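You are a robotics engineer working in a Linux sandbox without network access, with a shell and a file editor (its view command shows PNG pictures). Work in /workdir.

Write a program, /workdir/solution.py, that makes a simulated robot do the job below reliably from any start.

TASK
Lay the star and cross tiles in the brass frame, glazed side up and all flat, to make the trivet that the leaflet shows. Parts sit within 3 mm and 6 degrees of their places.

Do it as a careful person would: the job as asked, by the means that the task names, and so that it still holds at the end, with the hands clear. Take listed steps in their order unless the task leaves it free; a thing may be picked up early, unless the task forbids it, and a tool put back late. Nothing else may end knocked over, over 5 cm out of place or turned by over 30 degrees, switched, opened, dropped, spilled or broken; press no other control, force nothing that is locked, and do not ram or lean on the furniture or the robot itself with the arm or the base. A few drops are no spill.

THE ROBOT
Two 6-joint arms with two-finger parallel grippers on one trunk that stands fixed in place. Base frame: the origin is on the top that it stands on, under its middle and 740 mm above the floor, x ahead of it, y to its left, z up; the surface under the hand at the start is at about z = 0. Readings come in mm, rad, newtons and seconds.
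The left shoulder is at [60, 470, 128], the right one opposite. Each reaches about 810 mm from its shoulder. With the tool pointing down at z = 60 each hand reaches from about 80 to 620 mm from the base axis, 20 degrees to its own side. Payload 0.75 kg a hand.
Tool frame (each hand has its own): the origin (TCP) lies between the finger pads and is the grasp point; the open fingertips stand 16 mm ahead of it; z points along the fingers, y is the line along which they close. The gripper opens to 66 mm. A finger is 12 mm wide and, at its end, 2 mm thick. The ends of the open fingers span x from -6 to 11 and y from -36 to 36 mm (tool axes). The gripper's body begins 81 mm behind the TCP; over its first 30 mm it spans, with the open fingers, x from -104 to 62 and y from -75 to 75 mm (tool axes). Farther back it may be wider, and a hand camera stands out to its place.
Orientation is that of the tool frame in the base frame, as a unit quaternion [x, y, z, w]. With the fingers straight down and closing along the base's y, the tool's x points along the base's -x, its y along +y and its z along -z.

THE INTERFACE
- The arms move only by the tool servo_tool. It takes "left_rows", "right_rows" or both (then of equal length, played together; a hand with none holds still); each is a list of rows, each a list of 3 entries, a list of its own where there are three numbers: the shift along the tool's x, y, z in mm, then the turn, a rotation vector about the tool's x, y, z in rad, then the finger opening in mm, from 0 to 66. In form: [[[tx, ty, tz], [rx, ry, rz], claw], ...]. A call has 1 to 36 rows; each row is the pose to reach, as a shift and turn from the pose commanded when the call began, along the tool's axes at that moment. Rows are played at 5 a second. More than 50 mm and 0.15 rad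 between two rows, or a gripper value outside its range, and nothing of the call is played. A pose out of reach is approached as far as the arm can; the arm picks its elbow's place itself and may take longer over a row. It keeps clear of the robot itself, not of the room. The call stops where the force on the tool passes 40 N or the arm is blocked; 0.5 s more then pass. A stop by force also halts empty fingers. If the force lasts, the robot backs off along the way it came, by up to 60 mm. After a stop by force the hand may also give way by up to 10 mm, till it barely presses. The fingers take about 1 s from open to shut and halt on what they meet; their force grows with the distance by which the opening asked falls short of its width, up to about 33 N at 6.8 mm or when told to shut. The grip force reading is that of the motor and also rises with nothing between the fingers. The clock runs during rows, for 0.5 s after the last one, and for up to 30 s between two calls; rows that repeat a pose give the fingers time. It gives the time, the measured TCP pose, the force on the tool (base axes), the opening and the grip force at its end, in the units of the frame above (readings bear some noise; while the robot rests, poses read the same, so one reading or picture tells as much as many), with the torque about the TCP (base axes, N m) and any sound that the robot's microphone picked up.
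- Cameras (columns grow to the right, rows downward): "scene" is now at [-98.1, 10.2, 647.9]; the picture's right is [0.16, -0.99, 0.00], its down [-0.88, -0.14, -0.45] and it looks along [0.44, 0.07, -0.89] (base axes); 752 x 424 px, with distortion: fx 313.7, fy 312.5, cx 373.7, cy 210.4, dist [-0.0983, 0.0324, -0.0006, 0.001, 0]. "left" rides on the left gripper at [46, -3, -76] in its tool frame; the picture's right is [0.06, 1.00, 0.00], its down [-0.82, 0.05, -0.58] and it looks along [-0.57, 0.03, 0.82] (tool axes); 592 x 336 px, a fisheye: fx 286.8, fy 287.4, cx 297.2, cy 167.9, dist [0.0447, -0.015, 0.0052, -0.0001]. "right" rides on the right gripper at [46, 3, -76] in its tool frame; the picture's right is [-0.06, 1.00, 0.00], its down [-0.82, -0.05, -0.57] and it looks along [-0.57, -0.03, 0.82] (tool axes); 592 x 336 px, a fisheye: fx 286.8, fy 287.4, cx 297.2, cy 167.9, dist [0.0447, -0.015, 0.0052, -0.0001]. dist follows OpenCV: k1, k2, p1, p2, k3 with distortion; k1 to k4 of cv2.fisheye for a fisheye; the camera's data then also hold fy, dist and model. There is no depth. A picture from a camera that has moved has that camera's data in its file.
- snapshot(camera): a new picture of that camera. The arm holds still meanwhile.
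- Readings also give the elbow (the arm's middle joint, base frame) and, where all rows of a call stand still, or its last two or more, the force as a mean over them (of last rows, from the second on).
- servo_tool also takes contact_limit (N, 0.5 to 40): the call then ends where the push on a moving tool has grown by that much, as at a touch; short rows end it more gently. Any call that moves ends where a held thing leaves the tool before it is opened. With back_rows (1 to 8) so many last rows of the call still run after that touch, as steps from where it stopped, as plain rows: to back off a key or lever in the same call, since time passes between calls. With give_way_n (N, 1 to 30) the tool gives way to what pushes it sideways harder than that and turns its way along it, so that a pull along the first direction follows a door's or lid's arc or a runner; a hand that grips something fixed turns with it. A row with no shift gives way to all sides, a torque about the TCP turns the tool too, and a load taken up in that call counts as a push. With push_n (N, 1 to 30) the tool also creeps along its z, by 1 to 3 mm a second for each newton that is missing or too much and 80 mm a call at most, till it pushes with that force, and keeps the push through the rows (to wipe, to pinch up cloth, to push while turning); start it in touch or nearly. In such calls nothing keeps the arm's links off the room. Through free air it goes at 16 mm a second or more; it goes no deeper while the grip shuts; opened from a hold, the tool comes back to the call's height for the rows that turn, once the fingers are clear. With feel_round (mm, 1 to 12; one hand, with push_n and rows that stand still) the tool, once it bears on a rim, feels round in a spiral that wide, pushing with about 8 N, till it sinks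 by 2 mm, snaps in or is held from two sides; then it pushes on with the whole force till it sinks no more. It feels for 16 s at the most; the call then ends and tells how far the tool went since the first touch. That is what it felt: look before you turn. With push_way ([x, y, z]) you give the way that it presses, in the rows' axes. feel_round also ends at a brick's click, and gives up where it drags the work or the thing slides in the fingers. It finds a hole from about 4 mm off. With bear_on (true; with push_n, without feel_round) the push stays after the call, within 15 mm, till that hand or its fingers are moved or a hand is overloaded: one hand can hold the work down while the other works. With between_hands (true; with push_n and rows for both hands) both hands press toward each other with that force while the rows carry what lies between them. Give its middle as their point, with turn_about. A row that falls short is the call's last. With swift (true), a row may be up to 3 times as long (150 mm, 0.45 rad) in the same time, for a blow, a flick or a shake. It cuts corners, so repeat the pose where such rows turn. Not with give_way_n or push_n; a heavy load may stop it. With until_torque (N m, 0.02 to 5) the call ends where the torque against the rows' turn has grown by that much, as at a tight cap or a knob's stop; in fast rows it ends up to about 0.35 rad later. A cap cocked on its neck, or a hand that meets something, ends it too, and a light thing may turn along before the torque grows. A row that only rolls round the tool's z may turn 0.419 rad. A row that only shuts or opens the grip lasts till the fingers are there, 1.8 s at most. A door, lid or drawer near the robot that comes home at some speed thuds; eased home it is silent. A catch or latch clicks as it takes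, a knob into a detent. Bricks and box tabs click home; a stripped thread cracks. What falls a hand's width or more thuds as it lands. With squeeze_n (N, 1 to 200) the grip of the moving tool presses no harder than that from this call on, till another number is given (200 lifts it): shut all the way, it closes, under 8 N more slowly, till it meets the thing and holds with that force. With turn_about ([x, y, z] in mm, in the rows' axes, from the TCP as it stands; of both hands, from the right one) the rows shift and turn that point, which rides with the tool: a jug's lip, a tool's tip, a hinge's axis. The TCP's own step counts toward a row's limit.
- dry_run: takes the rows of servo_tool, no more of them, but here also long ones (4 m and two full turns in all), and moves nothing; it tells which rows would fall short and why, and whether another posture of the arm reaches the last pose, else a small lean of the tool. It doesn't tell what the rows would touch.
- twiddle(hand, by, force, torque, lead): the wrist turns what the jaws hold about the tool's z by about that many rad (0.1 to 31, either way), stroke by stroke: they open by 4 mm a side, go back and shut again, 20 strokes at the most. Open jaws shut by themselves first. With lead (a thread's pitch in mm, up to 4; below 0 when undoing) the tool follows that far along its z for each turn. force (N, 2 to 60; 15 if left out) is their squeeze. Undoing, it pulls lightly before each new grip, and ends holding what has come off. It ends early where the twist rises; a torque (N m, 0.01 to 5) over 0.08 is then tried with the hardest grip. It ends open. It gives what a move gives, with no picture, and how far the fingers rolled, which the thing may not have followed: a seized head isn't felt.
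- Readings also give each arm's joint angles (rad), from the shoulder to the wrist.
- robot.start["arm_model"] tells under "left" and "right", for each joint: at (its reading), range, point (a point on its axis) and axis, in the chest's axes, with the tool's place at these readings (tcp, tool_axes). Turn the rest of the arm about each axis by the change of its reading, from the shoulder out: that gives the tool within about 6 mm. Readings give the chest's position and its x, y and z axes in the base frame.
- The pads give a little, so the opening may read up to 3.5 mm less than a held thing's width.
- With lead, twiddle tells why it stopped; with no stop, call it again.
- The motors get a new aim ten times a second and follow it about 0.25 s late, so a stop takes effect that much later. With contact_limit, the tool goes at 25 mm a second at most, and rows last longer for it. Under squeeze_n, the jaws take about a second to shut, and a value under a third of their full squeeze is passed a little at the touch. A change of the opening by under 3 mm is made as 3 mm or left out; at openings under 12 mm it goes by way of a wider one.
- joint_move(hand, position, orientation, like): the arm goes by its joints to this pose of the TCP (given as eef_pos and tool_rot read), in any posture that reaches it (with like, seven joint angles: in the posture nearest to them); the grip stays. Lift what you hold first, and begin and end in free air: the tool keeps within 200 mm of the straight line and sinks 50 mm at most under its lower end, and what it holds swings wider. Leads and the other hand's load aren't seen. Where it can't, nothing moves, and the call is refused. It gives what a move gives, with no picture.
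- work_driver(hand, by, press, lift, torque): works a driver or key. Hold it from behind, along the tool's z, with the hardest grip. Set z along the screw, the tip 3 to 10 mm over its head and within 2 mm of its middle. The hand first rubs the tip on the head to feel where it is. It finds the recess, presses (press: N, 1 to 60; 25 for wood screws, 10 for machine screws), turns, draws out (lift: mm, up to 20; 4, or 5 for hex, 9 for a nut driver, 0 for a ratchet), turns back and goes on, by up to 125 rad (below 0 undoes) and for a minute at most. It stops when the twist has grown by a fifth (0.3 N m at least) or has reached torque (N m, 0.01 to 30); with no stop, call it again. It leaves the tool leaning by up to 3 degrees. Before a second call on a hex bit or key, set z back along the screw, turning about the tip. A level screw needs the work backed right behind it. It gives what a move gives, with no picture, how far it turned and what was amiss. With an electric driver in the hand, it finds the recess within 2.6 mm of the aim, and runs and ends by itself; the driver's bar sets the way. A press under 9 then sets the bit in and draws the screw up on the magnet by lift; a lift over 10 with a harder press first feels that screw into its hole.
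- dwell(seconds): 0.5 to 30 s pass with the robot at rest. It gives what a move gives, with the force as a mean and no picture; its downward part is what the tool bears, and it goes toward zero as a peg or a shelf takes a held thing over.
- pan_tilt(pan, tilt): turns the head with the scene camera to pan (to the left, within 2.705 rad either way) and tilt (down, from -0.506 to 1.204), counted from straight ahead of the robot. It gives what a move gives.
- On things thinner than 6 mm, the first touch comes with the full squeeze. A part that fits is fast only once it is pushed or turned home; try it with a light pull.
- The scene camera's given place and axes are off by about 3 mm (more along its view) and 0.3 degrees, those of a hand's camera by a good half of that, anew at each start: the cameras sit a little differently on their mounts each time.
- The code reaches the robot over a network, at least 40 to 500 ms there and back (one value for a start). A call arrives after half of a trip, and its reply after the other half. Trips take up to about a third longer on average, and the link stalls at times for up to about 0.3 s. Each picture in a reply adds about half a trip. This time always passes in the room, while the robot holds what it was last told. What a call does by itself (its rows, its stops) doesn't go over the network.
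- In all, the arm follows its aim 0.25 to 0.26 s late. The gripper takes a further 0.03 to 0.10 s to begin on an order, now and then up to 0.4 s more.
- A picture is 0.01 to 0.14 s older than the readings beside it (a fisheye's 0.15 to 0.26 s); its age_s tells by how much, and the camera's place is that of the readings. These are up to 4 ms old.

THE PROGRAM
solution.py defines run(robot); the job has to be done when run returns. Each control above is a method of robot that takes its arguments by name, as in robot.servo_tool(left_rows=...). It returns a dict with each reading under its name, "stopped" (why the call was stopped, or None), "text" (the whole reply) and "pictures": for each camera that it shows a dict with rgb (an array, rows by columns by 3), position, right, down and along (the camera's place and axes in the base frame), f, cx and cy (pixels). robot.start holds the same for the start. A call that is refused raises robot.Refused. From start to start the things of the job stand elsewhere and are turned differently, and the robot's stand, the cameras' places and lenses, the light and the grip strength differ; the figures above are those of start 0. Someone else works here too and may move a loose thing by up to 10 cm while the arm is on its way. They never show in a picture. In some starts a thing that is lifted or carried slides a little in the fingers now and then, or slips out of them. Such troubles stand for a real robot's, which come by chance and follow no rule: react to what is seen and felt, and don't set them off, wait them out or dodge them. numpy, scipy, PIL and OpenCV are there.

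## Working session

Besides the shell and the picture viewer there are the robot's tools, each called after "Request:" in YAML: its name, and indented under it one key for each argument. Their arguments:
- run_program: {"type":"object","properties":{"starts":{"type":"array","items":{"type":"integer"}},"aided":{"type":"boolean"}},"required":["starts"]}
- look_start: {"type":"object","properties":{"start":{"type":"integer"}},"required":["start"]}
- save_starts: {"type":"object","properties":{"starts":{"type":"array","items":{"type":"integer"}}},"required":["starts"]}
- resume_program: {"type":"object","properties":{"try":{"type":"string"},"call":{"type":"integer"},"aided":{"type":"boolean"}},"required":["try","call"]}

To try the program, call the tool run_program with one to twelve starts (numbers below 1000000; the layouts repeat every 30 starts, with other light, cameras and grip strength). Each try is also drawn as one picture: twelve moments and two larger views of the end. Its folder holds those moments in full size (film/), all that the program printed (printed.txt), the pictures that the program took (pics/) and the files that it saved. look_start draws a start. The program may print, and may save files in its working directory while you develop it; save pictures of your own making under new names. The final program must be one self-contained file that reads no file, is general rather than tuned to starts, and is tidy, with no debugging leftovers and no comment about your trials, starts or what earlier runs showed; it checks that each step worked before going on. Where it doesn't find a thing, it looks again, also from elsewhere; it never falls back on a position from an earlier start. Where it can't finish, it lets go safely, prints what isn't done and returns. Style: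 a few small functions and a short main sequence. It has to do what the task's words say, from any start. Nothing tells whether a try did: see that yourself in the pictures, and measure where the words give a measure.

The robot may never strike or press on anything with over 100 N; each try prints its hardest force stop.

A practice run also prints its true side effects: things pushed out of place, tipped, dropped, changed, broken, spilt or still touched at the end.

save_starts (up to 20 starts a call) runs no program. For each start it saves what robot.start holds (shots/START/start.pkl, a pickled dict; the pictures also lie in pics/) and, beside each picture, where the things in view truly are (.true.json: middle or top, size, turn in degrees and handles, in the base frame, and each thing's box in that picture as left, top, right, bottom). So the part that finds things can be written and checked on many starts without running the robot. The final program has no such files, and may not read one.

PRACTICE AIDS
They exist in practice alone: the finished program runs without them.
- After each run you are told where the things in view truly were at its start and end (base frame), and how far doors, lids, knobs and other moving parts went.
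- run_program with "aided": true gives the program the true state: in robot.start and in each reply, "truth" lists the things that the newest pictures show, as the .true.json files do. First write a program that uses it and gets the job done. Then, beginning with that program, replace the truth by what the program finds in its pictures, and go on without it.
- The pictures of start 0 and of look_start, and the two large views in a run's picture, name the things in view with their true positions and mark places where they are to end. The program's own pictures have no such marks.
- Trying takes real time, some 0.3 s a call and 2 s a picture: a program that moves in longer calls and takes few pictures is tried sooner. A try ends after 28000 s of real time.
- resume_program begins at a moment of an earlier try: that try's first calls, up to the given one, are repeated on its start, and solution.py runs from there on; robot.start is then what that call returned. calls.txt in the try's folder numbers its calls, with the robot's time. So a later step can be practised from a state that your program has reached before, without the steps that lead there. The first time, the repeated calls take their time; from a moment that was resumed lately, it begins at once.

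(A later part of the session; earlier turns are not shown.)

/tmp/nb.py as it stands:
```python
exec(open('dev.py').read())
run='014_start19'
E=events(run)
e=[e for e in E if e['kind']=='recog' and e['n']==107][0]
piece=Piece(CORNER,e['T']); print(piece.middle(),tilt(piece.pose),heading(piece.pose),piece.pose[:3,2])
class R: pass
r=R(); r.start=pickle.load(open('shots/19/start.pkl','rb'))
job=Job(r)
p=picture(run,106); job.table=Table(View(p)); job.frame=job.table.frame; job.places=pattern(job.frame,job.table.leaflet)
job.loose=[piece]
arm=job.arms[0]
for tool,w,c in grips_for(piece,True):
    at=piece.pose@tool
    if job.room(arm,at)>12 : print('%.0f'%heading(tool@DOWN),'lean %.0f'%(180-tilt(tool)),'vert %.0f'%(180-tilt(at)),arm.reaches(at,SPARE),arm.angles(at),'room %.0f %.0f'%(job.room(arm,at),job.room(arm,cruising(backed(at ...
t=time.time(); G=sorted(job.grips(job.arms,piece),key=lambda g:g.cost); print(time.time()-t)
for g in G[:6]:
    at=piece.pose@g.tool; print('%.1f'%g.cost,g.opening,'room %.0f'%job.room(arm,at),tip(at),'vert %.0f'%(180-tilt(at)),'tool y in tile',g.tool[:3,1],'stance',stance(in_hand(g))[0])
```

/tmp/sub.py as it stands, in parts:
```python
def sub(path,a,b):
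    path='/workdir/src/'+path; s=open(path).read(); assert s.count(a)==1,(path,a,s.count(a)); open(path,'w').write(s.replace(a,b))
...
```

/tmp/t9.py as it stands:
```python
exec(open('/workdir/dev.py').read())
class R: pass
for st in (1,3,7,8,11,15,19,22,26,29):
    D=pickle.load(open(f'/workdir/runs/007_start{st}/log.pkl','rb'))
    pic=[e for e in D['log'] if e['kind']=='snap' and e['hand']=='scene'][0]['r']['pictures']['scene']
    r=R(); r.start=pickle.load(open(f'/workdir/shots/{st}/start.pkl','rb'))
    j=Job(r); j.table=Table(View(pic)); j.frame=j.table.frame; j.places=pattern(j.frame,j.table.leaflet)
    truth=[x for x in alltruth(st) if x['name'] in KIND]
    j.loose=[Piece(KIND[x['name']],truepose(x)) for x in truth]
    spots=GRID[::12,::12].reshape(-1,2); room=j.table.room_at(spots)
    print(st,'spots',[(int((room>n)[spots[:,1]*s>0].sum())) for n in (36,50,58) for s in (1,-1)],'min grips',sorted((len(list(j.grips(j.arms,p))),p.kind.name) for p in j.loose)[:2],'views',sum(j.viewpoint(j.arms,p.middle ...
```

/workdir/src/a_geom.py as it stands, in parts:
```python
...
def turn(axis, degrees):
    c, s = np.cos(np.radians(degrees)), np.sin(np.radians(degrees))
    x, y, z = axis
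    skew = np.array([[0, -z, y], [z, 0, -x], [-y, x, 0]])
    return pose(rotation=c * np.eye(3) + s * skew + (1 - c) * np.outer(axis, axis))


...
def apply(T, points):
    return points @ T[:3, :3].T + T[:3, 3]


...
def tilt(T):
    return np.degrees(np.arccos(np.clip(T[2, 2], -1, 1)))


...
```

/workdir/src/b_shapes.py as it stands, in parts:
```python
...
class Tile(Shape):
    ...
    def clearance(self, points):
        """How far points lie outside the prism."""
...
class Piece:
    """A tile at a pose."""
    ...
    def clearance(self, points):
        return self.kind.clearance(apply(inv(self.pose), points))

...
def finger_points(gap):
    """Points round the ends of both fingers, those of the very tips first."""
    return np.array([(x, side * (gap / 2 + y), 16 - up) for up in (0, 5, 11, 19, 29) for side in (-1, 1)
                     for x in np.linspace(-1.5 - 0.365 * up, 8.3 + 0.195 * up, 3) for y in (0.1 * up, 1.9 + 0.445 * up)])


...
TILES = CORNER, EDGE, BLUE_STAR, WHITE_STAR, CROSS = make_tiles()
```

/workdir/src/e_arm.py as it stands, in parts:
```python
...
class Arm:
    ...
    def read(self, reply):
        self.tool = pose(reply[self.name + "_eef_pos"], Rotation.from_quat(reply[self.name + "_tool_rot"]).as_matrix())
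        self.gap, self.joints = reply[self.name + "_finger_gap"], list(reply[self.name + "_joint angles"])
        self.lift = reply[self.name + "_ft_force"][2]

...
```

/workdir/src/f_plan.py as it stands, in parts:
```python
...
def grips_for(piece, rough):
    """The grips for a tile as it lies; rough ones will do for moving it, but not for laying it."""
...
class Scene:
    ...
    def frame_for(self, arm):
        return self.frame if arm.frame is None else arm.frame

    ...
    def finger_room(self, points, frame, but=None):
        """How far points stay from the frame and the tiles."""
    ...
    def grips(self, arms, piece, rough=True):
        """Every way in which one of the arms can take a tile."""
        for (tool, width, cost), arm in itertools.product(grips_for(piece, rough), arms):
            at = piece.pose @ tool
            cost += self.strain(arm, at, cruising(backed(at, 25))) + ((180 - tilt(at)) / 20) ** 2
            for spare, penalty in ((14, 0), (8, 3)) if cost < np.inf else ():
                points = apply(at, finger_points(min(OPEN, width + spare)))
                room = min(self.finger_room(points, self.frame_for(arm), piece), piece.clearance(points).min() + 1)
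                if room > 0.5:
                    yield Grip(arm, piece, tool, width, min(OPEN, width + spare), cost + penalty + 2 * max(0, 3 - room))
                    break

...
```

```bash
cd /workdir && export OMP_NUM_THREADS=1 OPENBLAS_NUM_THREADS=1 && python3 - <<'EOF'
import sys; sys.path.insert(0,'exp')
from sub import *
sub('f_plan.py','''                room = min(self.finger_room(points, self.frame_for(arm), piece), piece.clearance(points).min() + 1)
''','''                room = min(self.finger_room(points, self.frame_for(arm), piece), piece.clearance(points).min() + 1,
                           points[:, 2].min() - ground)
''')
sub('f_plan.py','''        """Every way in which one of the arms can take a tile."""
''','''        """Every way in which one of the arms can take a tile."""
        ground = apply(piece.pose, piece.kind.corners)[:, 2].min()
''')
EOF
python3 build.py exp/trace.py; python3 /tmp/nb.py | tail -7; cat > /tmp/t10.py <<'EOF'
exec(open('dev.py').read())
for kind in TILES[:2]:
    for T in (np.eye(4),turn(X,180),turn(X,82),turn(X,82)@turn(Z,225),turn(X,82)@turn(Z,90)):
        pc=Piece(kind,T); g=apply(T,kind.corners)[:,2].min()
        print(kind.name,round(tilt(T)),sorted({round(float(apply(T@tool,finger_points(w+14))[:,2].min()-g),1) for tool,w,c in grips_for(pc,True)})[:8])
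EOF
python3 /tmp/t10.py; python3 /tmp/t9.py | tail
```

```text
1561 lines
-135 lean 48 vert 16 True [-0.35 -0.21  2.62  0.03  1.01 -0.3 ] room 14 36 strain 6.1 c 46.0
0.10200238227844238
48.2 59 room 12 [189.73 428.56   4.47] vert 9 tool y in tile [ 0.71 -0.71  0.  ] stance 9.416048205984543
52.7 59 room 14 [189.39 428.58   4.53] vert 16 tool y in tile [ 0.71 -0.71  0.  ] stance 13.062963056185696
53.5 59 room 13 [189.39 428.58   4.53] vert 16 tool y in tile [-0.71  0.71  0.  ] stance 9.4
53.8 53 room 20 [189.81 428.96   4.54] vert 16 tool y in tile [ 0.5  -0.87  0.  ] stance 9.495082048037995
56.8 53 room 12 [189.81 428.96   4.54] vert 16 tool y in tile [-0.5   0.87  0.  ] stance 9.495082048037995
corner 0 [6.2, 6.4, 6.8, 7.2, 7.7, 8.3, 9.0]
corner 180 [2.9, 3.1]
corner 82 [10.8, 12.1]
corner 82 [9.7, 10.9]
corner 82 [10.8, 12.1]
edge 0 [6.2, 6.4, 6.8, 7.2, 7.7, 8.3, 9.0]
edge 180 [2.9, 3.1]
edge 82 [9.8, 11.1]
edge 82 [9.7, 10.9]
edge 82 [23.3, 24.6]
1 spots [149, 159, 110, 108, 81, 85] min grips [(20, 'edge'), (26, 'edge')] views 0
3 spots [119, 238, 71, 199, 52, 163] min grips [(28, 'edge'), (32, 'edge')] views 0
7 spots [162, 159, 112, 126, 86, 89] min grips [(28, 'edge'), (30, 'edge')] views 0
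8 spots [166, 186, 126, 141, 101, 115] min grips [(22, 'blue star'), (25, 'edge')] views 0
11 spots [173, 143, 117, 102, 99, 81] min grips [(13, 'edge'), (13, 'edge')] views 0
15 spots [175, 199, 143, 165, 101, 138] min grips [(25, 'edge'), (30, 'edge')] views 0
19 spots [164, 160, 114, 120, 91, 88] min grips [(9, 'corner'), (26, 'edge')] views 0
22 spots [196, 174, 147, 136, 123, 119] min grips [(22, 'edge'), (28, 'blue star')] views 0
26 spots [172, 177, 122, 129, 101, 105] min grips [(30, 'edge'), (37, 'edge')] views 0
29 spots [164, 168, 122, 118, 97, 94] min grips [(23, 'edge'), (35, 'edge')] views 0
```

Request:
run_program:
  starts: [19,49,6,7,11,13,22,26,29,12,27,5]
  aided: true

```text
start 19: the program ran to its end; ended at 1175 s after 546 calls; force stops 0; side effects: none; picture: runs/018_start19/film.png
truly, at the start (base frame, mm): brass trivet frame middle [317.0, 19.0, 10.0], turned 166.0 degrees; black corner tile middle [190.0, 416.0, 5.0], turned 129.0 degrees; teal edge tile middle [381.0, 359.0, 16.0], turned -8.0 degrees; blue star tile middle [294.0, 441.0, 14.0], turned -145.0 degrees; black corner tile middle [410.0, -389.0, 0.0], turned -94.0 degrees; teal edge tile middle [402.0, -237.0, 16.0], turned -57.0 degrees; white star tile middle [411.0, 440.0, 14.0], turned -45.0 degrees; black corner tile middle [352.0, 271.0, 16.0], turned -109.0 degrees; teal edge tile middle [243.0, 334.0, 16.0], turned 103.0 degrees; blue star tile middle [180.0, -147.0, 16.0], turned -98.0 degrees; black corner tile middle [398.0, -141.0, 16.0], turned -118.0 degrees; teal edge tile middle [258.0, -186.0, 16.0], turned 105.0 degrees; white star tile middle [279.0, -382.0, 16.0], turned 68.0 degrees; yellow cross tile middle [220.0, 195.0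, 16.0], turned -25.0 degrees; trivet leaflet middle [581.0, 66.0, 133.0], turned -88.0 degrees; red felt board middle [288.0, -257.0, 5.0], turned -92.0 degrees
truly, at the end (base frame, mm): brass trivet frame middle [317.0, 19.0, 10.0], turned 166.0 degrees; black corner tile middle [379.0, 55.0, 16.0], turned 165.0 degrees; teal edge tile middle [269.0, 31.0, 16.0], turned -104.0 degrees; blue star tile middle [294.0, 60.0, 16.0], turned 165.0 degrees; black corner tile middle [354.0, -42.0, 16.0], turned 75.0 degrees; teal edge tile middle [366.0, 7.0, 16.0], turned 76.0 degrees; white star tile middle [359.0, 43.0, 16.0], turned -105.0 degrees; black corner tile middle [282.0, 80.0, 16.0], turned -104.0 degrees; teal edge tile middle [330.0, 67.0, 16.0], turned 166.0 degrees; blue star tile middle [342.0, -22.0, 16.0], turned -105.0 degrees; black corner tile middle [256.0, -17.0, 16.0], turned -15.0 degrees; teal edge tile middle [304.0, -29.0, 16.0], turned -14.0 degrees; white star tile middle [276.0, -6.0, 16.0], turned 121.0 degrees; yellow cross tile middle [318.0, 20.0, 16.0], turned -14.0 degrees; brown felt board middle [320.0, 290.0, 5.0], turned -89.0 degrees; red felt board middle [288.0, -257.0, 5.0], turned -92.0 degrees
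The trivet is laid.

start 49: the program ran to its end; ended at 1434 s after 635 calls; force stops 0; side effects: none; picture: runs/018_start49/film.png
truly, at the start (base frame, mm): brass trivet frame middle [317.0, 19.0, 10.0], turned 166.0 degrees; black corner tile middle [189.0, 416.0, 5.0], turned 129.0 degrees; teal edge tile middle [381.0, 359.0, 16.0], turned -8.0 degrees; blue star tile middle [293.0, 441.0, 14.0], turned -145.0 degrees; black corner tile middle [410.0, -389.0, 0.0], turned -94.0 degrees; teal edge tile middle [402.0, -237.0, 16.0], turned -57.0 degrees; white star tile middle [410.0, 440.0, 14.0], turned -45.0 degrees; black corner tile middle [352.0, 271.0, 16.0], turned -109.0 degrees; teal edge tile middle [243.0, 334.0, 16.0], turned 103.0 degrees; blue star tile middle [180.0, -146.0, 16.0], turned -98.0 degrees; black corner tile middle [398.0, -141.0, 16.0], turned -118.0 degrees; teal edge tile middle [258.0, -186.0, 16.0], turned 105.0 degrees; white star tile middle [280.0, -382.0, 16.0], turned 68.0 degrees; yellow cross tile middle [220.0, 195.0, 16.0], turned -25.0 degrees; brown felt board middle [320.0, 290.0, 5.0], turned -89.0 degrees; red felt board middle [288.0, -257.0, 5.0], turned -92.0 degrees
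truly, at the end (base frame, mm): brass trivet frame middle [317.0, 19.0, 10.0], turned 166.0 degrees; black corner tile middle [378.0, 56.0, 16.0], turned 166.0 degrees; teal edge tile middle [331.0, 68.0, 16.0], turned 165.0 degrees; blue star tile middle [295.0, 60.0, 16.0], turned 165.0 degrees; black corner tile middle [354.0, -42.0, 16.0], turned 76.0 degrees; teal edge tile middle [366.0, 6.0, 16.0], turned 76.0 degrees; white star tile middle [358.0, 43.0, 16.0], turned -104.0 degrees; black corner tile middle [282.0, 79.0, 16.0], turned -104.0 degrees; teal edge tile middle [268.0, 32.0, 16.0], turned -104.0 degrees; blue star tile middle [342.0, -21.0, 16.0], turned -103.0 degrees; black corner tile middle [256.0, -17.0, 16.0], turned -15.0 degrees; teal edge tile middle [303.0, -29.0, 16.0], turned -15.0 degrees; white star tile middle [276.0, -5.0, 16.0], turned 120.0 degrees; yellow cross tile middle [318.0, 18.0, 16.0], turned -14.0 degrees; brown felt board middle [320.0, 290.0, 5.0], turned -89.0 degrees; red felt board middle [288.0, -257.0, 5.0], turned -92.0 degrees
Taking a new look: the corner tile isn't where it was
The trivet is laid.

start 6: the program ran to its end; ended at 1113 s after 490 calls; force stops 0; side effects: none; picture: runs/018_start6/film.png
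truly, at the start (base frame, mm): brass trivet frame middle [265.0, -38.0, 10.0], turned -89.0 degrees; black corner tile middle [321.0, 228.0, 16.0], turned -74.0 degrees; teal edge tile middle [266.0, 283.0, 16.0], turned -103.0 degrees; blue star tile middle [168.0, 351.0, 13.0], turned 57.0 degrees; black corner tile middle [384.0, -159.0, 16.0], turned -162.0 degrees; teal edge tile middle [351.0, -312.0, 16.0], turned 45.0 degrees; white star tile middle [330.0, 397.0, 15.0], turned -156.0 degrees; black corner tile middle [264.0, 140.0, 16.0], turned 32.0 degrees; teal edge tile middle [411.0, 204.0, 11.0], turned -22.0 degrees; blue star tile middle [240.0, -344.0, 16.0], turned 44.0 degrees; black corner tile middle [230.0, -437.0, 12.0], turned -84.0 degrees; teal edge tile middle [333.0, -418.0, 16.0], turned 110.0 degrees; white star tile middle [224.0, -194.0, 16.0], turned 172.0 degrees; yellow cross tile middle [182.0, 131.0, 16.0], turned 117.0 degrees; red felt board middle [295.0, -285.0, 5.0], turned -90.0 degrees; trivet leaflet middle [576.0, -64.0, 133.0], turned -92.0 degrees
truly, at the end (base frame, mm): brass trivet frame middle [265.0, -38.0, 10.0], turned -89.0 degrees; black corner tile middle [214.0, 12.0, 16.0], turned -89.0 degrees; teal edge tile middle [264.0, 12.0, 16.0], turned -180.0 degrees; blue star tile middle [231.0, -5.0, 16.0], turned -179.0 degrees; black corner tile middle [317.0, -88.0, 16.0], turned 91.0 degrees; teal edge tile middle [267.0, -88.0, 16.0], turned 1.0 degrees; white star tile middle [297.0, -4.0, 16.0], turned 136.0 degrees; black corner tile middle [315.0, 12.0, 16.0], turned 180.0 degrees; teal edge tile middle [215.0, -39.0, 16.0], turned -90.0 degrees; blue star tile middle [299.0, -70.0, 16.0],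 turned 91.0 degrees; black corner tile middle [217.0, -89.0, 16.0], turned 1.0 degrees; teal edge tile middle [314.0, -37.0, 16.0], turned 91.0 degrees; white star tile middle [233.0, -72.0, 16.0], turned -179.0 degrees; yellow cross tile middle [265.0, -37.0, 16.0], turned -179.0 degrees; red felt board middle [295.0, -285.0, 5.0], turned -90.0 degrees; brown felt board middle [290.0, 254.0, 5.0], turned -91.0 degrees
Taking a new look: the corner tile isn't where it was
The trivet is laid.

start 7: the program ran to its end; ended at 2115 s after 885 calls; force stops 0; side effects: none; picture: runs/018_start7/film.png
truly, at the start (base frame, mm): brass trivet frame middle [247.0, -11.0, 10.0], turned -88.0 degrees; black corner tile middle [424.0, 221.0, 16.0], turned 90.0 degrees; teal edge tile middle [422.0, 359.0, 10.0], turned -7.0 degrees; blue star tile middle [243.0, 342.0, 16.0], turned -90.0 degrees; black corner tile middle [221.0, -173.0, 16.0], turned 166.0 degrees; teal edge tile middle [406.0, -279.0, 15.0], turned 174.0 degrees; white star tile middle [328.0, 309.0, 16.0], turned 10.0 degrees; black corner tile middle [429.0, 282.0, 16.0], turned -117.0 degrees; teal edge tile middle [296.0, 124.0, 16.0], turned 148.0 degrees; blue star tile middle [182.0, -248.0, 16.0], turned 174.0 degrees; black corner tile middle [263.0, -130.0, 16.0], turned -151.0 degrees; teal edge tile middle [341.0, -414.0, 16.0], turned -87.0 degrees; white star tile middle [263.0, -393.0, 16.0], turned -118.0 degrees; yellow cross tile middle [194.0, 133.0, 16.0], turned 67.0 degrees; red felt board middle [290.0, -278.0, 5.0], turned -86.0 degrees; brown felt board middle [295.0, 245.0, 5.0], turned -90.0 degrees
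truly, at the end (base frame, mm): brass trivet frame middle [247.0, -11.0, 10.0], turned -88.0 degrees; black corner tile middle [194.0, 37.0, 16.0], turned -88.0 degrees; teal edge tile middle [197.0, -13.0, 16.0], turned -88.0 degrees; blue star tile middle [212.0, 20.0, 16.0], turned -133.0 degrees; black corner tile middle [298.0, -60.0, 16.0], turned 92.0 degrees; teal edge tile middle [297.0, -9.0, 16.0], turned 92.0 degrees; white star tile middle [280.0, 23.0, 16.0], turned -42.0 degrees; black corner tile middle [295.0, 40.0, 16.0], turned -178.0 degrees; teal edge tile middle [245.0, 40.0, 16.0], turned -178.0 degrees; blue star tile middle [281.0, -42.0, 16.0], turned -178.0 degrees; black corner tile middle [198.0, -63.0, 16.0], turned 2.0 degrees; teal edge tile middle [248.0, -61.0, 16.0], turned 3.0 degrees; white star tile middle [214.0, -46.0, 16.0], turned -89.0 degrees; yellow cross tile middle [247.0, -12.0, 16.0], turned 93.0 degrees; red felt board middle [290.0, -278.0, 5.0], turned -86.0 degrees; brown felt board middle [295.0, 245.0, 5.0], turned -90.0 degrees
Taking a new look: the corner tile isn't where it was
Taking a new look: the hand doesn't come to rest where it should
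Taking a new look: the edge tile isn't where it was
Taking a new look: the hand doesn't come to rest where it should
Taking a new look: there is no way to take the edge tile
The trivet is laid.

start 11: the program ran to its end; ended at 1307 s after 579 calls; force stops 0; side effects: none; picture: runs/018_start11/film.png
truly, at the start (base frame, mm): brass trivet frame middle [228.0, -17.0, 10.0], turned -96.0 degrees; black corner tile middle [420.0, 286.0, 7.0], turned -137.0 degrees; teal edge tile middle [325.0, 257.0, 16.0], turned -137.0 degrees; blue star tile middle [271.0, 372.0, 16.0], turned 57.0 degrees; black corner tile middle [200.0, -123.0, 16.0], turned -172.0 degrees; teal edge tile middle [413.0, -194.0, 12.0], turned 95.0 degrees; white star tile middle [181.0, 264.0, 16.0], turned 90.0 degrees; black corner tile middle [405.0, 385.0, 7.0], turned 114.0 degrees; teal edge tile middle [404.0, 111.0, 16.0], turned 92.0 degrees; blue star tile middle [316.0, -314.0, 16.0], turned -161.0 degrees; black corner tile middle [404.0, -271.0, 16.0], turned -101.0 degrees; teal edge tile middle [413.0, -366.0, 16.0], turned -155.0 degrees; white star tile middle [254.0, -418.0, 15.0], turned 105.0 degrees; yellow cross tile middle [183.0, 151.0, 16.0], turned -143.0 degrees; red felt board middle [298.0, -269.0, 5.0], turned -86.0 degrees; brown felt board middle [278.0, 243.0, 5.0], turned -93.0 degrees
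truly, at the end (base frame, mm): brass trivet frame middle [228.0, -17.0, 10.0], turned -96.0 degrees; black corner tile middle [184.0, 39.0, 16.0], turned -96.0 degrees; teal edge tile middle [179.0, -11.0, 16.0], turned -96.0 degrees; blue star tile middle [199.0, 20.0, 16.0], turned -7.0 degrees; black corner tile middle [272.0, -71.0, 16.0], turned 82.0 degrees; teal edge tile middle [278.0, -22.0, 16.0], turned 84.0 degrees; white star tile middle [264.0, 13.0, 16.0], turned 83.0 degrees; black corner tile middle [284.0, 27.0, 16.0], turned 173.0 degrees; teal edge tile middle [234.0, 33.0, 16.0], turned 174.0 degrees; blue star tile middle [257.0, -53.0, 16.0], turned -141.0 degrees; black corner tile middle [173.0, -62.0, 16.0], turned -6.0 degrees; teal edge tile middle [223.0, -67.0, 16.0], turned -6.0 degrees; white star tile middle [191.0, -48.0, 16.0], turned 174.0 degrees; yellow cross tile middle [227.0, -17.0, 16.0], turned -97.0 degrees; red felt board middle [298.0, -269.0, 5.0], turned -86.0 degrees; brown felt board middle [278.0, 243.0, 5.0], turned -93.0 degrees
Taking a new look: the white star tile isn't where it was
The trivet is laid.

start 13: the program ran to its end; ended at 1796 s after 838 calls; force stops 0; side effects: none; picture: runs/018_start13/film.png
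truly, at the start (base frame, mm): brass trivet frame middle [265.0, -28.0, 10.0], turned -97.0 degrees; black corner tile middle [403.0, 405.0, 16.0], turned 137.0 degrees; teal edge tile middle [326.0, 282.0, 16.0], turned 179.0 degrees; blue star tile middle [235.0, 381.0, 16.0], turned 72.0 degrees; black corner tile middle [403.0, -202.0, 16.0], turned 169.0 degrees; teal edge tile middle [407.0, -368.0, 11.0], turned -86.0 degrees; white star tile middle [318.0, 123.0, 16.0], turned 47.0 degrees; black corner tile middle [309.0, 348.0, 16.0], turned -100.0 degrees; teal edge tile middle [416.0, 215.0, 12.0], turned -85.0 degrees; blue star tile middle [173.0, -244.0, 16.0], turned -158.0 degrees; black corner tile middle [299.0, -239.0, 16.0], turned 150.0 degrees; teal edge tile middle [240.0, -326.0, 16.0], turned -175.0 degrees; white star tile middle [224.0, -441.0, 13.0], turned -158.0 degrees; yellow cross tile middle [208.0, 138.0, 16.0], turned 27.0 degrees; brown felt board middle [295.0, 245.0, 5.0], turned -90.0 degrees; red felt board middle [278.0, -283.0, 5.0], turned -87.0 degrees
truly, at the end (base frame, mm): brass trivet frame middle [265.0, -28.0, 10.0], turned -97.0 degrees; black corner tile middle [221.0, 28.0, 16.0], turned -98.0 degrees; teal edge tile middle [216.0, -21.0, 16.0], turned -97.0 degrees; blue star tile middle [237.0, 9.0, 16.0], turned 82.0 degrees; black corner tile middle [210.0, -73.0, 16.0], turned -7.0 degrees; teal edge tile middle [259.0, -79.0, 16.0], turned -7.0 degrees; white star tile middle [303.0, 0.0, 16.0], turned 38.0 degrees; black corner tile middle [320.0, 14.0, 16.0], turned 173.0 degrees; teal edge tile middle [272.0, 22.0, 16.0], turned 173.0 degrees; blue star tile middle [295.0, -66.0, 16.0], turned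 -141.0 degrees; black corner tile middle [310.0, -84.0, 16.0], turned 84.0 degrees; teal edge tile middle [315.0, -34.0, 16.0], turned 83.0 degrees; white star tile middle [229.0, -58.0, 16.0], turned -96.0 degrees; yellow cross tile middle [265.0, -28.0, 16.0], turned 83.0 degrees; red felt board middle [278.0, -283.0, 5.0], turned -87.0 degrees; brown felt board middle [295.0, 245.0, 5.0], turned -90.0 degrees
Taking a new look: the left arm didn't get there: stopped in row 10 (left hand): the held thing left the tool; the commanded pose is now the measured one
The trivet is laid.

start 22: the program ran to its end; ended at 1892 s after 939 calls; force stops 0; side effects: none; picture: runs/018_start22/film.png
truly, at the start (base frame, mm): brass trivet frame middle [240.0, 1.0, 10.0], turned -86.0 degrees; black corner tile middle [428.0, 137.0, 7.0], turned -21.0 degrees; teal edge tile middle [311.0, 182.0, 16.0], turned -55.0 degrees; blue star tile middle [172.0, 349.0, 16.0], turned -107.0 degrees; black corner tile middle [375.0, -139.0, 16.0], turned 39.0 degrees; teal edge tile middle [280.0, -184.0, 16.0], turned -6.0 degrees; white star tile middle [199.0, 192.0, 16.0], turned 152.0 degrees; black corner tile middle [358.0, 65.0, 7.0], turned -4.0 degrees; teal edge tile middle [405.0, 290.0, 9.0], turned -98.0 degrees; blue star tile middle [225.0, -295.0, 16.0], turned -20.0 degrees; black corner tile middle [364.0, -207.0, 16.0], turned 96.0 degrees; teal edge tile middle [396.0, -313.0, 16.0], turned -70.0 degrees; white star tile middle [180.0, -162.0, 15.0], turned -137.0 degrees; yellow cross tile middle [309.0, 322.0, 16.0], turned 177.0 degrees; brown felt board middle [276.0, 251.0, 5.0], turned -90.0 degrees; trivet leaflet middle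 [556.0, -117.0, 133.0], turned -89.0 degrees
truly, at the end (base frame, mm): brass trivet frame middle [177.0, -9.0, 10.0], turned -76.0 degrees; black corner tile middle [116.0, 28.0, 16.0], turned -77.0 degrees; teal edge tile middle [165.0, 39.0, 16.0], turned -167.0 degrees; blue star tile middle [137.0, 16.0, 16.0], turned -77.0 degrees; black corner tile middle [214.0, 52.0, 16.0], turned -167.0 degrees; teal edge tile middle [128.0, -20.0, 16.0], turned -77.0 degrees; white star tile middle [201.0, 31.0, 16.0], turned 149.0 degrees; black corner tile middle [142.0, -69.0, 16.0], turned 14.0 degrees; teal edge tile middle [226.0, 3.0, 16.0], turned 103.0 degrees; blue star tile middle [218.0, -34.0, 16.0], turned 14.0 degrees; black corner tile middle [238.0, -46.0, 16.0], turned 103.0 degrees; teal edge tile middle [190.0, -58.0, 16.0], turned 14.0 degrees; white star tile middle [153.0, -50.0, 16.0], turned -166.0 degrees; yellow cross tile middle [177.0, -8.0, 16.0], turned 104.0 degrees; red felt board middle [294.0, -277.0, 5.0], turned -91.0 degrees; brown felt board middle [276.0, 251.0, 5.0], turned -90.0 degrees
Taking a new look: there is no room to lay the corner tile
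The trivet is laid.

start 26: the program ran to its end; ended at 1564 s after 722 calls; force stops 0; side effects: none; picture: runs/018_start26/film.png
truly, at the start (base frame, mm): brass trivet frame middle [250.0, 46.0, 10.0], turned 90.0 degrees; black corner tile middle [193.0, 264.0, 16.0], turned -143.0 degrees; teal edge tile middle [357.0, 329.0, 16.0], turned 0.0 degrees; blue star tile middle [245.0, 437.0, 14.0], turned 160.0 degrees; black corner tile middle [409.0, -75.0, 1.0], turned -22.0 degrees; teal edge tile middle [240.0, -151.0, 16.0], turned -71.0 degrees; white star tile middle [211.0, 338.0, 16.0], turned 82.0 degrees; black corner tile middle [424.0, 259.0, 12.0], turned 22.0 degrees; teal edge tile middle [341.0, 252.0, 16.0], turned 103.0 degrees; blue star tile middle [325.0, -248.0, 16.0], turned 1.0 degrees; black corner tile middle [400.0, -232.0, 16.0], turned -71.0 degrees; teal edge tile middle [378.0, -318.0, 16.0], turned -154.0 degrees; white star tile middle [239.0, -385.0, 15.0], turned -118.0 degrees; yellow cross tile middle [175.0, 186.0, 13.0], turned 18.0 degrees; red felt board middle [299.0, -235.0, 5.0], turned -86.0 degrees; brown felt board middle [302.0, 289.0, 5.0], turned -90.0 degrees
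truly, at the end (base frame, mm): brass trivet frame middle [250.0, 46.0, 10.0], turned 90.0 degrees; black corner tile middle [300.0, 97.0, 16.0], turned -180.0 degrees; teal edge tile middle [250.0, 96.0, 16.0], turned -179.0 degrees; blue star tile middle [216.0, 80.0, 16.0], turned 90.0 degrees; black corner tile middle [301.0, -5.0, 16.0], turned 90.0 degrees; teal edge tile middle [200.0, 46.0, 16.0], turned -89.0 degrees; white star tile middle [282.0, 80.0, 16.0], turned 45.0 degrees; black corner tile middle [199.0, 96.0, 16.0], turned -90.0 degrees; teal edge tile middle [300.0, 46.0, 16.0], turned 90.0 degrees; blue star tile middle [283.0, 12.0, 16.0], turned 46.0 degrees; black corner tile middle [201.0, -5.0, 16.0], turned 1.0 degrees; teal edge tile middle [251.0, -5.0, 16.0], turned 0.0 degrees; white star tile middle [218.0, 14.0, 16.0], turned -45.0 degrees; yellow cross tile middle [249.0, 47.0, 16.0], turned 91.0 degrees; brown felt board middle [302.0, 289.0, 5.0], turned -90.0 degrees; red felt board middle [299.0, -235.0, 5.0], turned -86.0 degrees
Taking a new look: the corner tile isn't where it was
The trivet is laid.

start 29: the program ran to its end; ended at 1554 s after 694 calls; force stops 0; side effects: none; picture: runs/018_start29/film.png
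truly, at the start (base frame, mm): brass trivet frame middle [295.0, -16.0, 10.0], turned 10.0 degrees; black corner tile middle [333.0, 401.0, 16.0], turned -50.0 degrees; teal edge tile middle [376.0, 305.0, 16.0], turned 83.0 degrees; blue star tile middle [234.0, 384.0, 14.0], turned -105.0 degrees; black corner tile middle [308.0, -151.0, 16.0], turned 166.0 degrees; teal edge tile middle [347.0, -316.0, 16.0], turned 166.0 degrees; white star tile middle [221.0, 280.0, 16.0], turned -137.0 degrees; black corner tile middle [321.0, 219.0, 16.0], turned -106.0 degrees; teal edge tile middle [416.0, 163.0, 11.0], turned -115.0 degrees; blue star tile middle [402.0, -165.0, 16.0], turned 83.0 degrees; black corner tile middle [418.0, -399.0, 16.0], turned 89.0 degrees; teal edge tile middle [267.0, -303.0, 16.0], turned 2.0 degrees; white star tile middle [242.0, -410.0, 16.0], turned -175.0 degrees; yellow cross tile middle [275.0, 138.0, 16.0], turned -89.0 degrees; brown felt board middle [292.0, 234.0, 5.0], turned -90.0 degrees; red felt board middle [291.0, -280.0, 5.0], turned -93.0 degrees
truly, at the end (base frame, mm): brass trivet frame middle [295.0, -16.0, 10.0], turned 10.0 degrees; black corner tile middle [237.0, 24.0, 16.0], turned -79.0 degrees; teal edge tile middle [286.0, 32.0, 16.0], turned -169.0 degrees; blue star tile middle [256.0, 11.0, 16.0], turned -169.0 degrees; black corner tile middle [354.0, -57.0, 16.0], turned 100.0 degrees; teal edge tile middle [245.0, -26.0, 16.0], turned -80.0 degrees; white star tile middle [321.0, 23.0, 16.0], turned -124.0 degrees; black corner tile middle [335.0, 43.0, 16.0], turned -168.0 degrees; teal edge tile middle [344.0, -7.0, 16.0], turned 100.0 degrees; blue star tile middle [334.0, -42.0, 16.0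], turned 57.0 degrees; black corner tile middle [255.0, -75.0, 16.0], turned 11.0 degrees; teal edge tile middle [303.0, -66.0, 16.0], turned 10.0 degrees; white star tile middle [268.0, -55.0, 16.0], turned -124.0 degrees; yellow cross tile middle [294.0, -15.0, 16.0], turned -79.0 degrees; red felt board middle [291.0, -280.0, 5.0], turned -93.0 degrees; brown felt board middle [292.0, 234.0, 5.0], turned -90.0 degrees
Taking a new look: the edge tile isn't where it was
The trivet is laid.

start 12: the program ran to its end; ended at 2303 s after 680 calls; force stops 0; side effects: none; picture: runs/018_start12/film.png
truly, at the start (base frame, mm): brass trivet frame middle [537.0, -32.0, 10.0], turned -83.0 degrees; black corner tile middle [465.0, -413.0, 16.0], turned -159.0 degrees; teal edge tile middle [441.0, -326.0, 16.0], turned 120.0 degrees; blue star tile middle [612.0, -419.0, 16.0], turned -164.0 degrees; black corner tile middle [419.0, 147.0, 7.0], turned 145.0 degrees; teal edge tile middle [630.0, 246.0, 16.0], turned -122.0 degrees; white star tile middle [608.0, -303.0, 16.0], turned 96.0 degrees; black corner tile middle [523.0, -252.0, 16.0], turned 140.0 degrees; teal edge tile middle [437.0, -167.0, 12.0], turned -84.0 degrees; blue star tile middle [678.0, 120.0, 13.0], turned 14.0 degrees; black corner tile middle [586.0, 118.0, 16.0], turned -102.0 degrees; teal edge tile middle [435.0, 380.0, 11.0], turned 13.0 degrees; white star tile middle [616.0, 386.0, 14.0], turned 27.0 degrees; yellow cross tile middle [609.0, -206.0, 16.0], turned 99.0 degrees; trivet leaflet middle [270.0, -35.0, 133.0], turned 91.0 degrees; brown felt board middle [556.0, -302.0, 5.0], turned 89.0 degrees
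truly, at the end (base frame, mm): brass trivet frame middle [537.0, -32.0, 10.0], turned -83.0 degrees; black corner tile middle [465.0, -413.0, 16.0], turned -159.0 degrees; teal edge tile middle [356.0, -395.0, 7.0], turned -153.0 degrees; blue star tile middle [612.0, -419.0, 16.0], turned -164.0 degrees; black corner tile middle [419.0, 147.0, 7.0], turned 145.0 degrees; teal edge tile middle [630.0, 246.0, 16.0], turned -122.0 degrees; white star tile middle [532.0, -500.0, 7.0], turned 69.0 degrees; black corner tile middle [523.0, -252.0, 16.0], turned 140.0 degrees; teal edge tile middle [437.0, -167.0, 12.0], turned -84.0 degrees; blue star tile middle [678.0, 120.0, 13.0], turned 14.0 degrees; black corner tile middle [586.0, 118.0, 16.0], turned -102.0 degrees; teal edge tile middle [435.0, 380.0, 11.0], turned 13.0 degrees; white star tile middle [616.0, 386.0, 14.0], turned 27.0 degrees; yellow cross tile middle [628.0, -549.0, 7.0], turned 46.0 degrees; brown felt board middle [556.0, -302.0, 5.0], turned 89.0 degrees; trivet leaflet middle [270.0, -35.0, 133.0], turned 91.0 degrees
Taking a new look: there is no way to take the corner tile
Taking a new look: the right arm didn't get there: it came to rest far off
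Taking a new look: there is no way to take the corner tile
Taking a new look: the right arm didn't get there: stopped in row 5 (right hand): the held thing left the tool; the commanded pose is now the measured one
Taking a new look: there is no way to take the corner tile
Taking a new look: there is no way to take the corner tile
Taking a new look: there is no way to take the corner tile
TIME UP

start 27: the program ran to its end; ended at 2310 s after 764 calls; force stops 1, the hardest at 40 N; side effects: none; picture: runs/018_start27/film.png
truly, at the start (base frame, mm): brass trivet frame middle [645.0, -21.0, 10.0], turned -19.0 degrees; black corner tile middle [446.0, -232.0, 13.0], turned -8.0 degrees; teal edge tile middle [506.0, -306.0, 16.0], turned 159.0 degrees; blue star tile middle [644.0, -444.0, 16.0], turned -92.0 degrees; black corner tile middle [543.0, 179.0, 16.0], turned -98.0 degrees; teal edge tile middle [423.0, 264.0, 16.0], turned -75.0 degrees; white star tile middle [433.0, -411.0, 16.0], turned -131.0 degrees; black corner tile middle [429.0, -303.0, 0.0], turned 80.0 degrees; teal edge tile middle [495.0, -165.0, 16.0], turned 65.0 degrees; blue star tile middle [633.0, 138.0, 16.0], turned 155.0 degrees; black corner tile middle [416.0, 188.0, 16.0], turned -119.0 degrees; teal edge tile middle [619.0, 239.0, 16.0], turned 154.0 degrees; white star tile middle [607.0, 332.0, 16.0], turned 111.0 degrees; yellow cross tile middle [674.0, -342.0, 13.0], turned -73.0 degrees; trivet leaflet middle [268.0, 20.0, 133.0], turned 91.0 degrees; brown felt board middle [553.0, -306.0, 5.0], turned 82.0 degrees
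truly, at the end (base frame, mm): brass trivet frame middle [645.0, -21.0, 10.0], turned -19.0 degrees; black corner tile middle [392.0, -208.0, 7.0], turned -63.0 degrees; teal edge tile middle [506.0, -306.0, 16.0], turned 159.0 degrees; blue star tile middle [644.0, -444.0, 16.0], turned -92.0 degrees; black corner tile middle [543.0, 179.0, 16.0], turned -98.0 degrees; teal edge tile middle [359.0, 124.0, 7.0], turned -145.0 degrees; white star tile middle [433.0, -411.0, 16.0], turned -131.0 degrees; black corner tile middle [334.0, -306.0, 7.0], turned -103.0 degrees; teal edge tile middle [495.0, -165.0, 16.0], turned 65.0 degrees; blue star tile middle [633.0, 138.0, 16.0], turned 155.0 degrees; black corner tile middle [339.0, 245.0, 7.0], turned 157.0 degrees; teal edge tile middle [619.0, 239.0, 16.0], turned 154.0 degrees; white star tile middle [607.0, 332.0, 16.0], turned 111.0 degrees; yellow cross tile middle [674.0, -342.0, 13.0], turned -73.0 degrees; trivet leaflet middle [132.0, 224.0, 133.0], turned 49.0 degrees; brown felt board middle [553.0, -306.0, 5.0], turned 82.0 degrees
Taking a new look: the left arm didn't get there: stopped in row 26 (left hand): the arm was blocked (forearm on something outside); the commanded pose is now the measured one
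Taking a new look: the left arm didn't get there: stopped in row 27 (left hand): the arm was blocked (hand on something outside); the commanded pose is now the measured one
Taking a new look: the left arm didn't get there: stopped in row 18 (left hand): the arm was blocked (hand on something outside); the commanded pose is now the measured one
Taking a new look: the left arm didn't get there: stopped in row 2 (left hand): the arm was blocked (upper arm on something outside); the commanded pose is now the measured one
Taking a new look: the left arm didn't get there: stopped in row 8 (left hand): the force on the tool passed its limit at 40 N (the readings are from after the stop); the commanded pose is now the measured one
Taking a new look: the fingers didn't close on the edge tile as they should
Taking a new look: there is no way to take the corner tile
Taking a new look: the left arm didn't get there: stopped in row 26 (left hand): the arm was blocked (upper arm on something outside); the commanded pose is now the measured one
Taking a new look: there is no way to take the corner tile
Taking a new look: there is no way to take the corner tile
Taking a new look: there is no way to take the corner tile
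Taking a new look: there is no way to take the corner tile
Taking a new look: there is no way to take the corner tile
TIME UP

start 5: the program ran to its end; ended at 1111 s after 557 calls; force stops 0; side effects: none; picture: runs/018_start5/film.png
truly, at the start (base frame, mm): brass trivet frame middle [346.0, -43.0, 10.0], turned -92.0 degrees; black corner tile middle [196.0, 310.0, 16.0], turned 161.0 degrees; teal edge tile middle [363.0, 274.0, 16.0], turned -2.0 degrees; blue star tile middle [203.0, 394.0, 13.0], turned -51.0 degrees; black corner tile middle [315.0, -323.0, 16.0], turned 179.0 degrees; teal edge tile middle [383.0, -316.0, 16.0], turned -126.0 degrees; white star tile middle [220.0, 232.0, 16.0], turned 15.0 degrees; black corner tile middle [421.0, 229.0, 16.0], turned -97.0 degrees; teal edge tile middle [402.0, 96.0, 16.0], turned 143.0 degrees; blue star tile middle [220.0, -289.0, 16.0], turned -50.0 degrees; black corner tile middle [241.0, -197.0, 16.0], turned -65.0 degrees; teal edge tile middle [378.0, -176.0, 16.0], turned -48.0 degrees; white star tile middle [263.0, -432.0, 14.0], turned -154.0 degrees; yellow cross tile middle [208.0, 131.0, 16.0], turned -34.0 degrees; trivet leaflet middle [561.0, 17.0, 133.0], turned -92.0 degrees; brown felt board middle [306.0, 235.0, 5.0], turned -92.0 degrees
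truly, at the end (base frame, mm): brass trivet frame middle [346.0, -43.0, 10.0], turned -92.0 degrees; black corner tile middle [298.0, 9.0, 16.0], turned -93.0 degrees; teal edge tile middle [297.0, -40.0, 16.0], turned -91.0 degrees; blue star tile middle [314.0, -8.0, 16.0], turned 133.0 degrees; black corner tile middle [294.0, -92.0, 16.0], turned -2.0 degrees; teal edge tile middle [396.0, -45.0, 16.0], turned 87.0 degrees; white star tile middle [382.0, -10.0, 16.0], turned -47.0 degrees; black corner tile middle [399.0, 5.0, 16.0], turned 178.0 degrees; teal edge tile middle [349.0, 8.0, 16.0], turned 178.0 degrees; blue star tile middle [378.0, -77.0, 16.0], turned -2.0 degrees; black corner tile middle [394.0, -95.0, 16.0], turned 87.0 degrees; teal edge tile middle [346.0, -94.0, 16.0], turned -2.0 degrees; white star tile middle [312.0, -74.0, 16.0], turned -92.0 degrees; yellow cross tile middle [346.0, -43.0, 16.0], turned -3.0 degrees; red felt board middle [295.0, -285.0, 5.0], turned -90.0 degrees; brown felt board middle [306.0, 235.0, 5.0], turned -92.0 degrees
The trivet is laid.
```

```bash
cd /workdir && rm -rf /tmp/src_018 && cp -r src /tmp/src_018 && cp -r src old_src_018; python3 - <<'EOF'
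import cv2,numpy as np
ims=[cv2.imread(f'shots/{s}/pics/000_scene.png') for s in (12,27)]
cv2.imwrite('v/rev.png',cv2.resize(np.vstack(ims),None,fx=1.5,fy=1.5,interpolation=cv2.INTER_CUBIC))
EOF
for s in 12 27; do grep -E "TAKE|LAY|SETBACK|SET DOWN|TOPPLE|NUDGE|CHECK|ADOPT|SURVEY|FINAL" runs/018_start$s/trace.txt | cut -c1-170 | head -24; done
```

```text
  22 c10 p1 SURVEY frame [530. -30.   9.] h7.0 t0.0 leaflet [178.  -33.4   0. ] h0.0 t0.0 loose 0 2.2s
 108 c33 p10 SURVEY frame [532. -30.   9.] h7.0 t0.0 leaflet [178.  -33.4   0. ] h0.0 t0.0 loose 8 1.9s
 144 c43 p14 SURVEY frame [530. -30.   9.] h7.0 t0.0 leaflet [178.  -33.4   0. ] h0.0 t0.0 loose 11 2.1s
 163 c48 p16 SURVEY frame [530. -30.   9.] h7.0 t0.0 leaflet [178.  -33.4   0. ] h0.0 t0.0 loose 11 1.9s
 208 c59 p20 SURVEY frame [530. -30.   9.] h7.0 t0.0 leaflet [178.  -33.4   0. ] h0.0 t0.0 loose 11 2.8s
 212 c61 p21 SURVEY frame [532. -30.   9.] h7.0 t0.0 leaflet [178.  -33.4   0. ] h0.0 t0.0 loose 11 2.6s
 217 c63 p22 SURVEY frame [532. -30.   9.] h7.0 t0.0 leaflet [178.  -33.4   0. ] h0.0 t0.0 loose 11 2.2s
 257 c73 p26 SURVEY frame [530. -30.   9.] h7.0 t0.0 leaflet [178.  -33.5   0. ] h0.0 t0.0 loose 11 2.5s
 260 c75 p27 SURVEY frame [530. -30.   9.] h7.0 t0.0 leaflet [178.  -33.4   0. ] h0.0 t0.0 loose 11 2.4s
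 302 c85 p31 SURVEY frame [530. -30.   9.] h7.0 t0.0 leaflet [178.  -33.5   0. ] h0.0 t0.0 loose 11 2.7s
 325 c92 p33 SURVEY frame [530. -30.   9.] h7.0 t0.0 leaflet [178.  -33.5   0. ] h0.0 t0.0 loose 11 2.0s
 353 c100 p36 SURVEY frame [530. -30.   9.] h7.0 t0.0 leaflet [178.  -33.5   0. ] h0.0 t0.0 loose 11 2.2s
 386 c108 p38 SURVEY frame [530. -30.   9.] h7.0 t0.0 leaflet [178.  -33.4   0. ] h0.0 t0.0 loose 11 2.0s
 390 c110 p39 SURVEY frame [530. -30.   9.] h7.0 t0.0 leaflet [178.  -33.4   0. ] h0.0 t0.0 loose 11 2.7s
 394 c112 p40 SURVEY frame [530. -30.   9.] h7.0 t0.0 leaflet [178.  -33.4   0. ] h0.0 t0.0 loose 11 2.4s
 398 c114 p41 SURVEY frame [530. -30.   9.] h7.0 t0.0 leaflet [178.  -33.4   0. ] h0.0 t0.0 loose 11 2.2s
 403 c116 p42 SURVEY frame [530. -30.   9.] h7.0 t0.0 leaflet [178.  -33.4   0. ] h0.0 t0.0 loose 11 2.2s
 426 c123 p45 SURVEY frame [530. -30.   9.] h7.0 t0.0 leaflet [178.  -33.3   0. ] h0.0 t0.0 loose 11 2.5s
 430 c125 p46 SURVEY frame [530. -30.   9.] h7.0 t0.0 leaflet [178.  -33.3   0. ] h0.0 t0.0 loose 11 2.1s
 433 c127 p47 SURVEY frame [532. -30.   9.] h7.0 t0.0 leaflet [178.  -33.4   0. ] h0.0 t0.0 loose 11 2.6s
 454 c132 p49 SURVEY frame [530. -30.   9.] h7.0 t0.0 leaflet [178.  -33.5   0. ] h0.0 t0.0 loose 11 2.4s
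 458 c134 p50 SURVEY frame [530. -30.   9.] h7.0 t0.0 leaflet [178.  -33.4   0. ] h0.0 t0.0 loose 11 2.6s
 498 c144 p53 SURVEY frame [530. -30.   9.] h7.0 t0.0 leaflet [178.  -33.4   0. ] h0.0 t0.0 loose 11 2.7s
 503 c146 p54 SURVEY frame [530. -30.   9.] h7.0 t0.0 leaflet [178.  -33.4   0. ] h0.0 t0.0 loose 11 2.4s
  20 c10 p1 SURVEY frame [634. -18.   9.] h-19.0 t0.0 leaflet [375.4  33.3   0. ] h2.4 t0.0 loose 0 1.8s
  24 c12 p2 SURVEY frame [634. -18.   9.] h-19.0 t0.0 leaflet [375.4  35.4   0. ] h2.4 t0.0 loose 0 1.7s
  92 c33 p10 SURVEY frame [634. -18.   9.] h-19.0 t0.0 leaflet [372.2  30.3   0. ] h1.5 t0.0 loose 6 1.9s
 130 c44 p14 SURVEY frame [634. -18.   9.] h-19.0 t0.0 leaflet [372.4 179.5   0. ] h0.5 t0.0 loose 6 2.2s
 159 c53 p18 SURVEY frame [634. -18.   9.] h-19.0 t0.0 leaflet [371.7 179.7   0. ] h0.8 t0.0 loose 8 2.7s
 163 c55 p19 SURVEY frame [634. -18.   9.] h-19.0 t0.0 leaflet [371.6 179.9   0. ] h0.8 t0.0 loose 8 2.4s
 166 c57 p20 SURVEY frame [634. -18.   9.] h-19.0 t0.0 leaflet [372.6 181.7   0. ] h0.6 t0.0 loose 8 2.4s
 170 c59 p21 SURVEY frame [634. -18.   9.] h-19.0 t0.0 leaflet [373.  179.8   0. ] h0.3 t0.0 loose 8 1.8s
 209 c69 p25 SURVEY frame [634. -18.   9.] h-19.0 t0.0 leaflet [374.  180.1   0. ] h0.0 t0.0 loose 8 2.5s
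 212 c71 p26 SURVEY frame [634. -18.   9.] h-19.0 t0.0 leaflet [372.6 179.8   0. ] h0.5 t0.0 loose 8 2.5s
 274 c87 p33 SURVEY frame [634. -18.   9.] h-19.0 t0.0 leaflet [360.2 184.1   0. ] h-3.1 t0.0 loose 9 2.2s
 282 c88 p33 SETBACK the left arm didn't get there: stopped in row 26 (left hand): the arm was blocked (forearm on something outside); the commanded pose is now the measu
 296 c96 p34 SURVEY frame [634. -18.   9.] h-19.0 t0.0 leaflet [336.1 178.    0. ] h1.2 t0.0 loose 9 2.3s
 300 c98 p35 SURVEY frame [634. -18.   9.] h-19.0 t0.0 leaflet [335.7 176.4   0. ] h1.0 t0.0 loose 9 2.1s
 303 c100 p36 SURVEY frame [634. -18.   9.] h-19.0 t0.0 leaflet [336.5 181.7   0. ] h1.4 t0.0 loose 9 2.3s
 341 c111 p40 SURVEY frame [634. -18.   9.] h-19.0 t0.0 leaflet [426.6 282.4   0. ] h7.6 t0.0 loose 9 2.2s
 386 c122 p44 SURVEY frame [634. -18.   9.] h-19.0 t0.0 leaflet [347.8 254.2   0. ] h-4.8 t0.0 loose 9 2.4s
 419 c131 p48 SURVEY frame [634. -18.   9.] h-19.0 t0.0 leaflet [304.9 236.9   0. ] h-10.8 t0.0 loose 9 2.3s
 458 c142 p52 SURVEY frame [634. -18.   9.] h-19.0 t0.0 leaflet [617.  -18.4   0. ] h0.0 t0.0 loose 9 2.7s
 473 c145 p53 SETBACK the left arm didn't get there: stopped in row 27 (left hand): the arm was blocked (hand on something outside); the commanded pose is now the measure
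 488 c153 p54 SURVEY frame [634. -18.   9.] h-19.0 t0.0 leaflet [617.7 -13.7   0. ] h-11.3 t0.0 loose 9 2.3s
 500 c156 p55 SETBACK the left arm didn't get there: stopped in row 18 (left hand): the arm was blocked (hand on something outside); the commanded pose is now the measure
 512 c164 p56 SURVEY frame [634. -18.   9.] h-19.0 t0.0 leaflet [613.4  -8.6   0. ] h-14.8 t0.0 loose 9 2.6s
 544 c174 p60 SURVEY frame [634. -18.   9.] h-19.0 t0.0 leaflet [610.1 -10.9   0. ] h-12.7 t0.0 loose 9 2.9s
```

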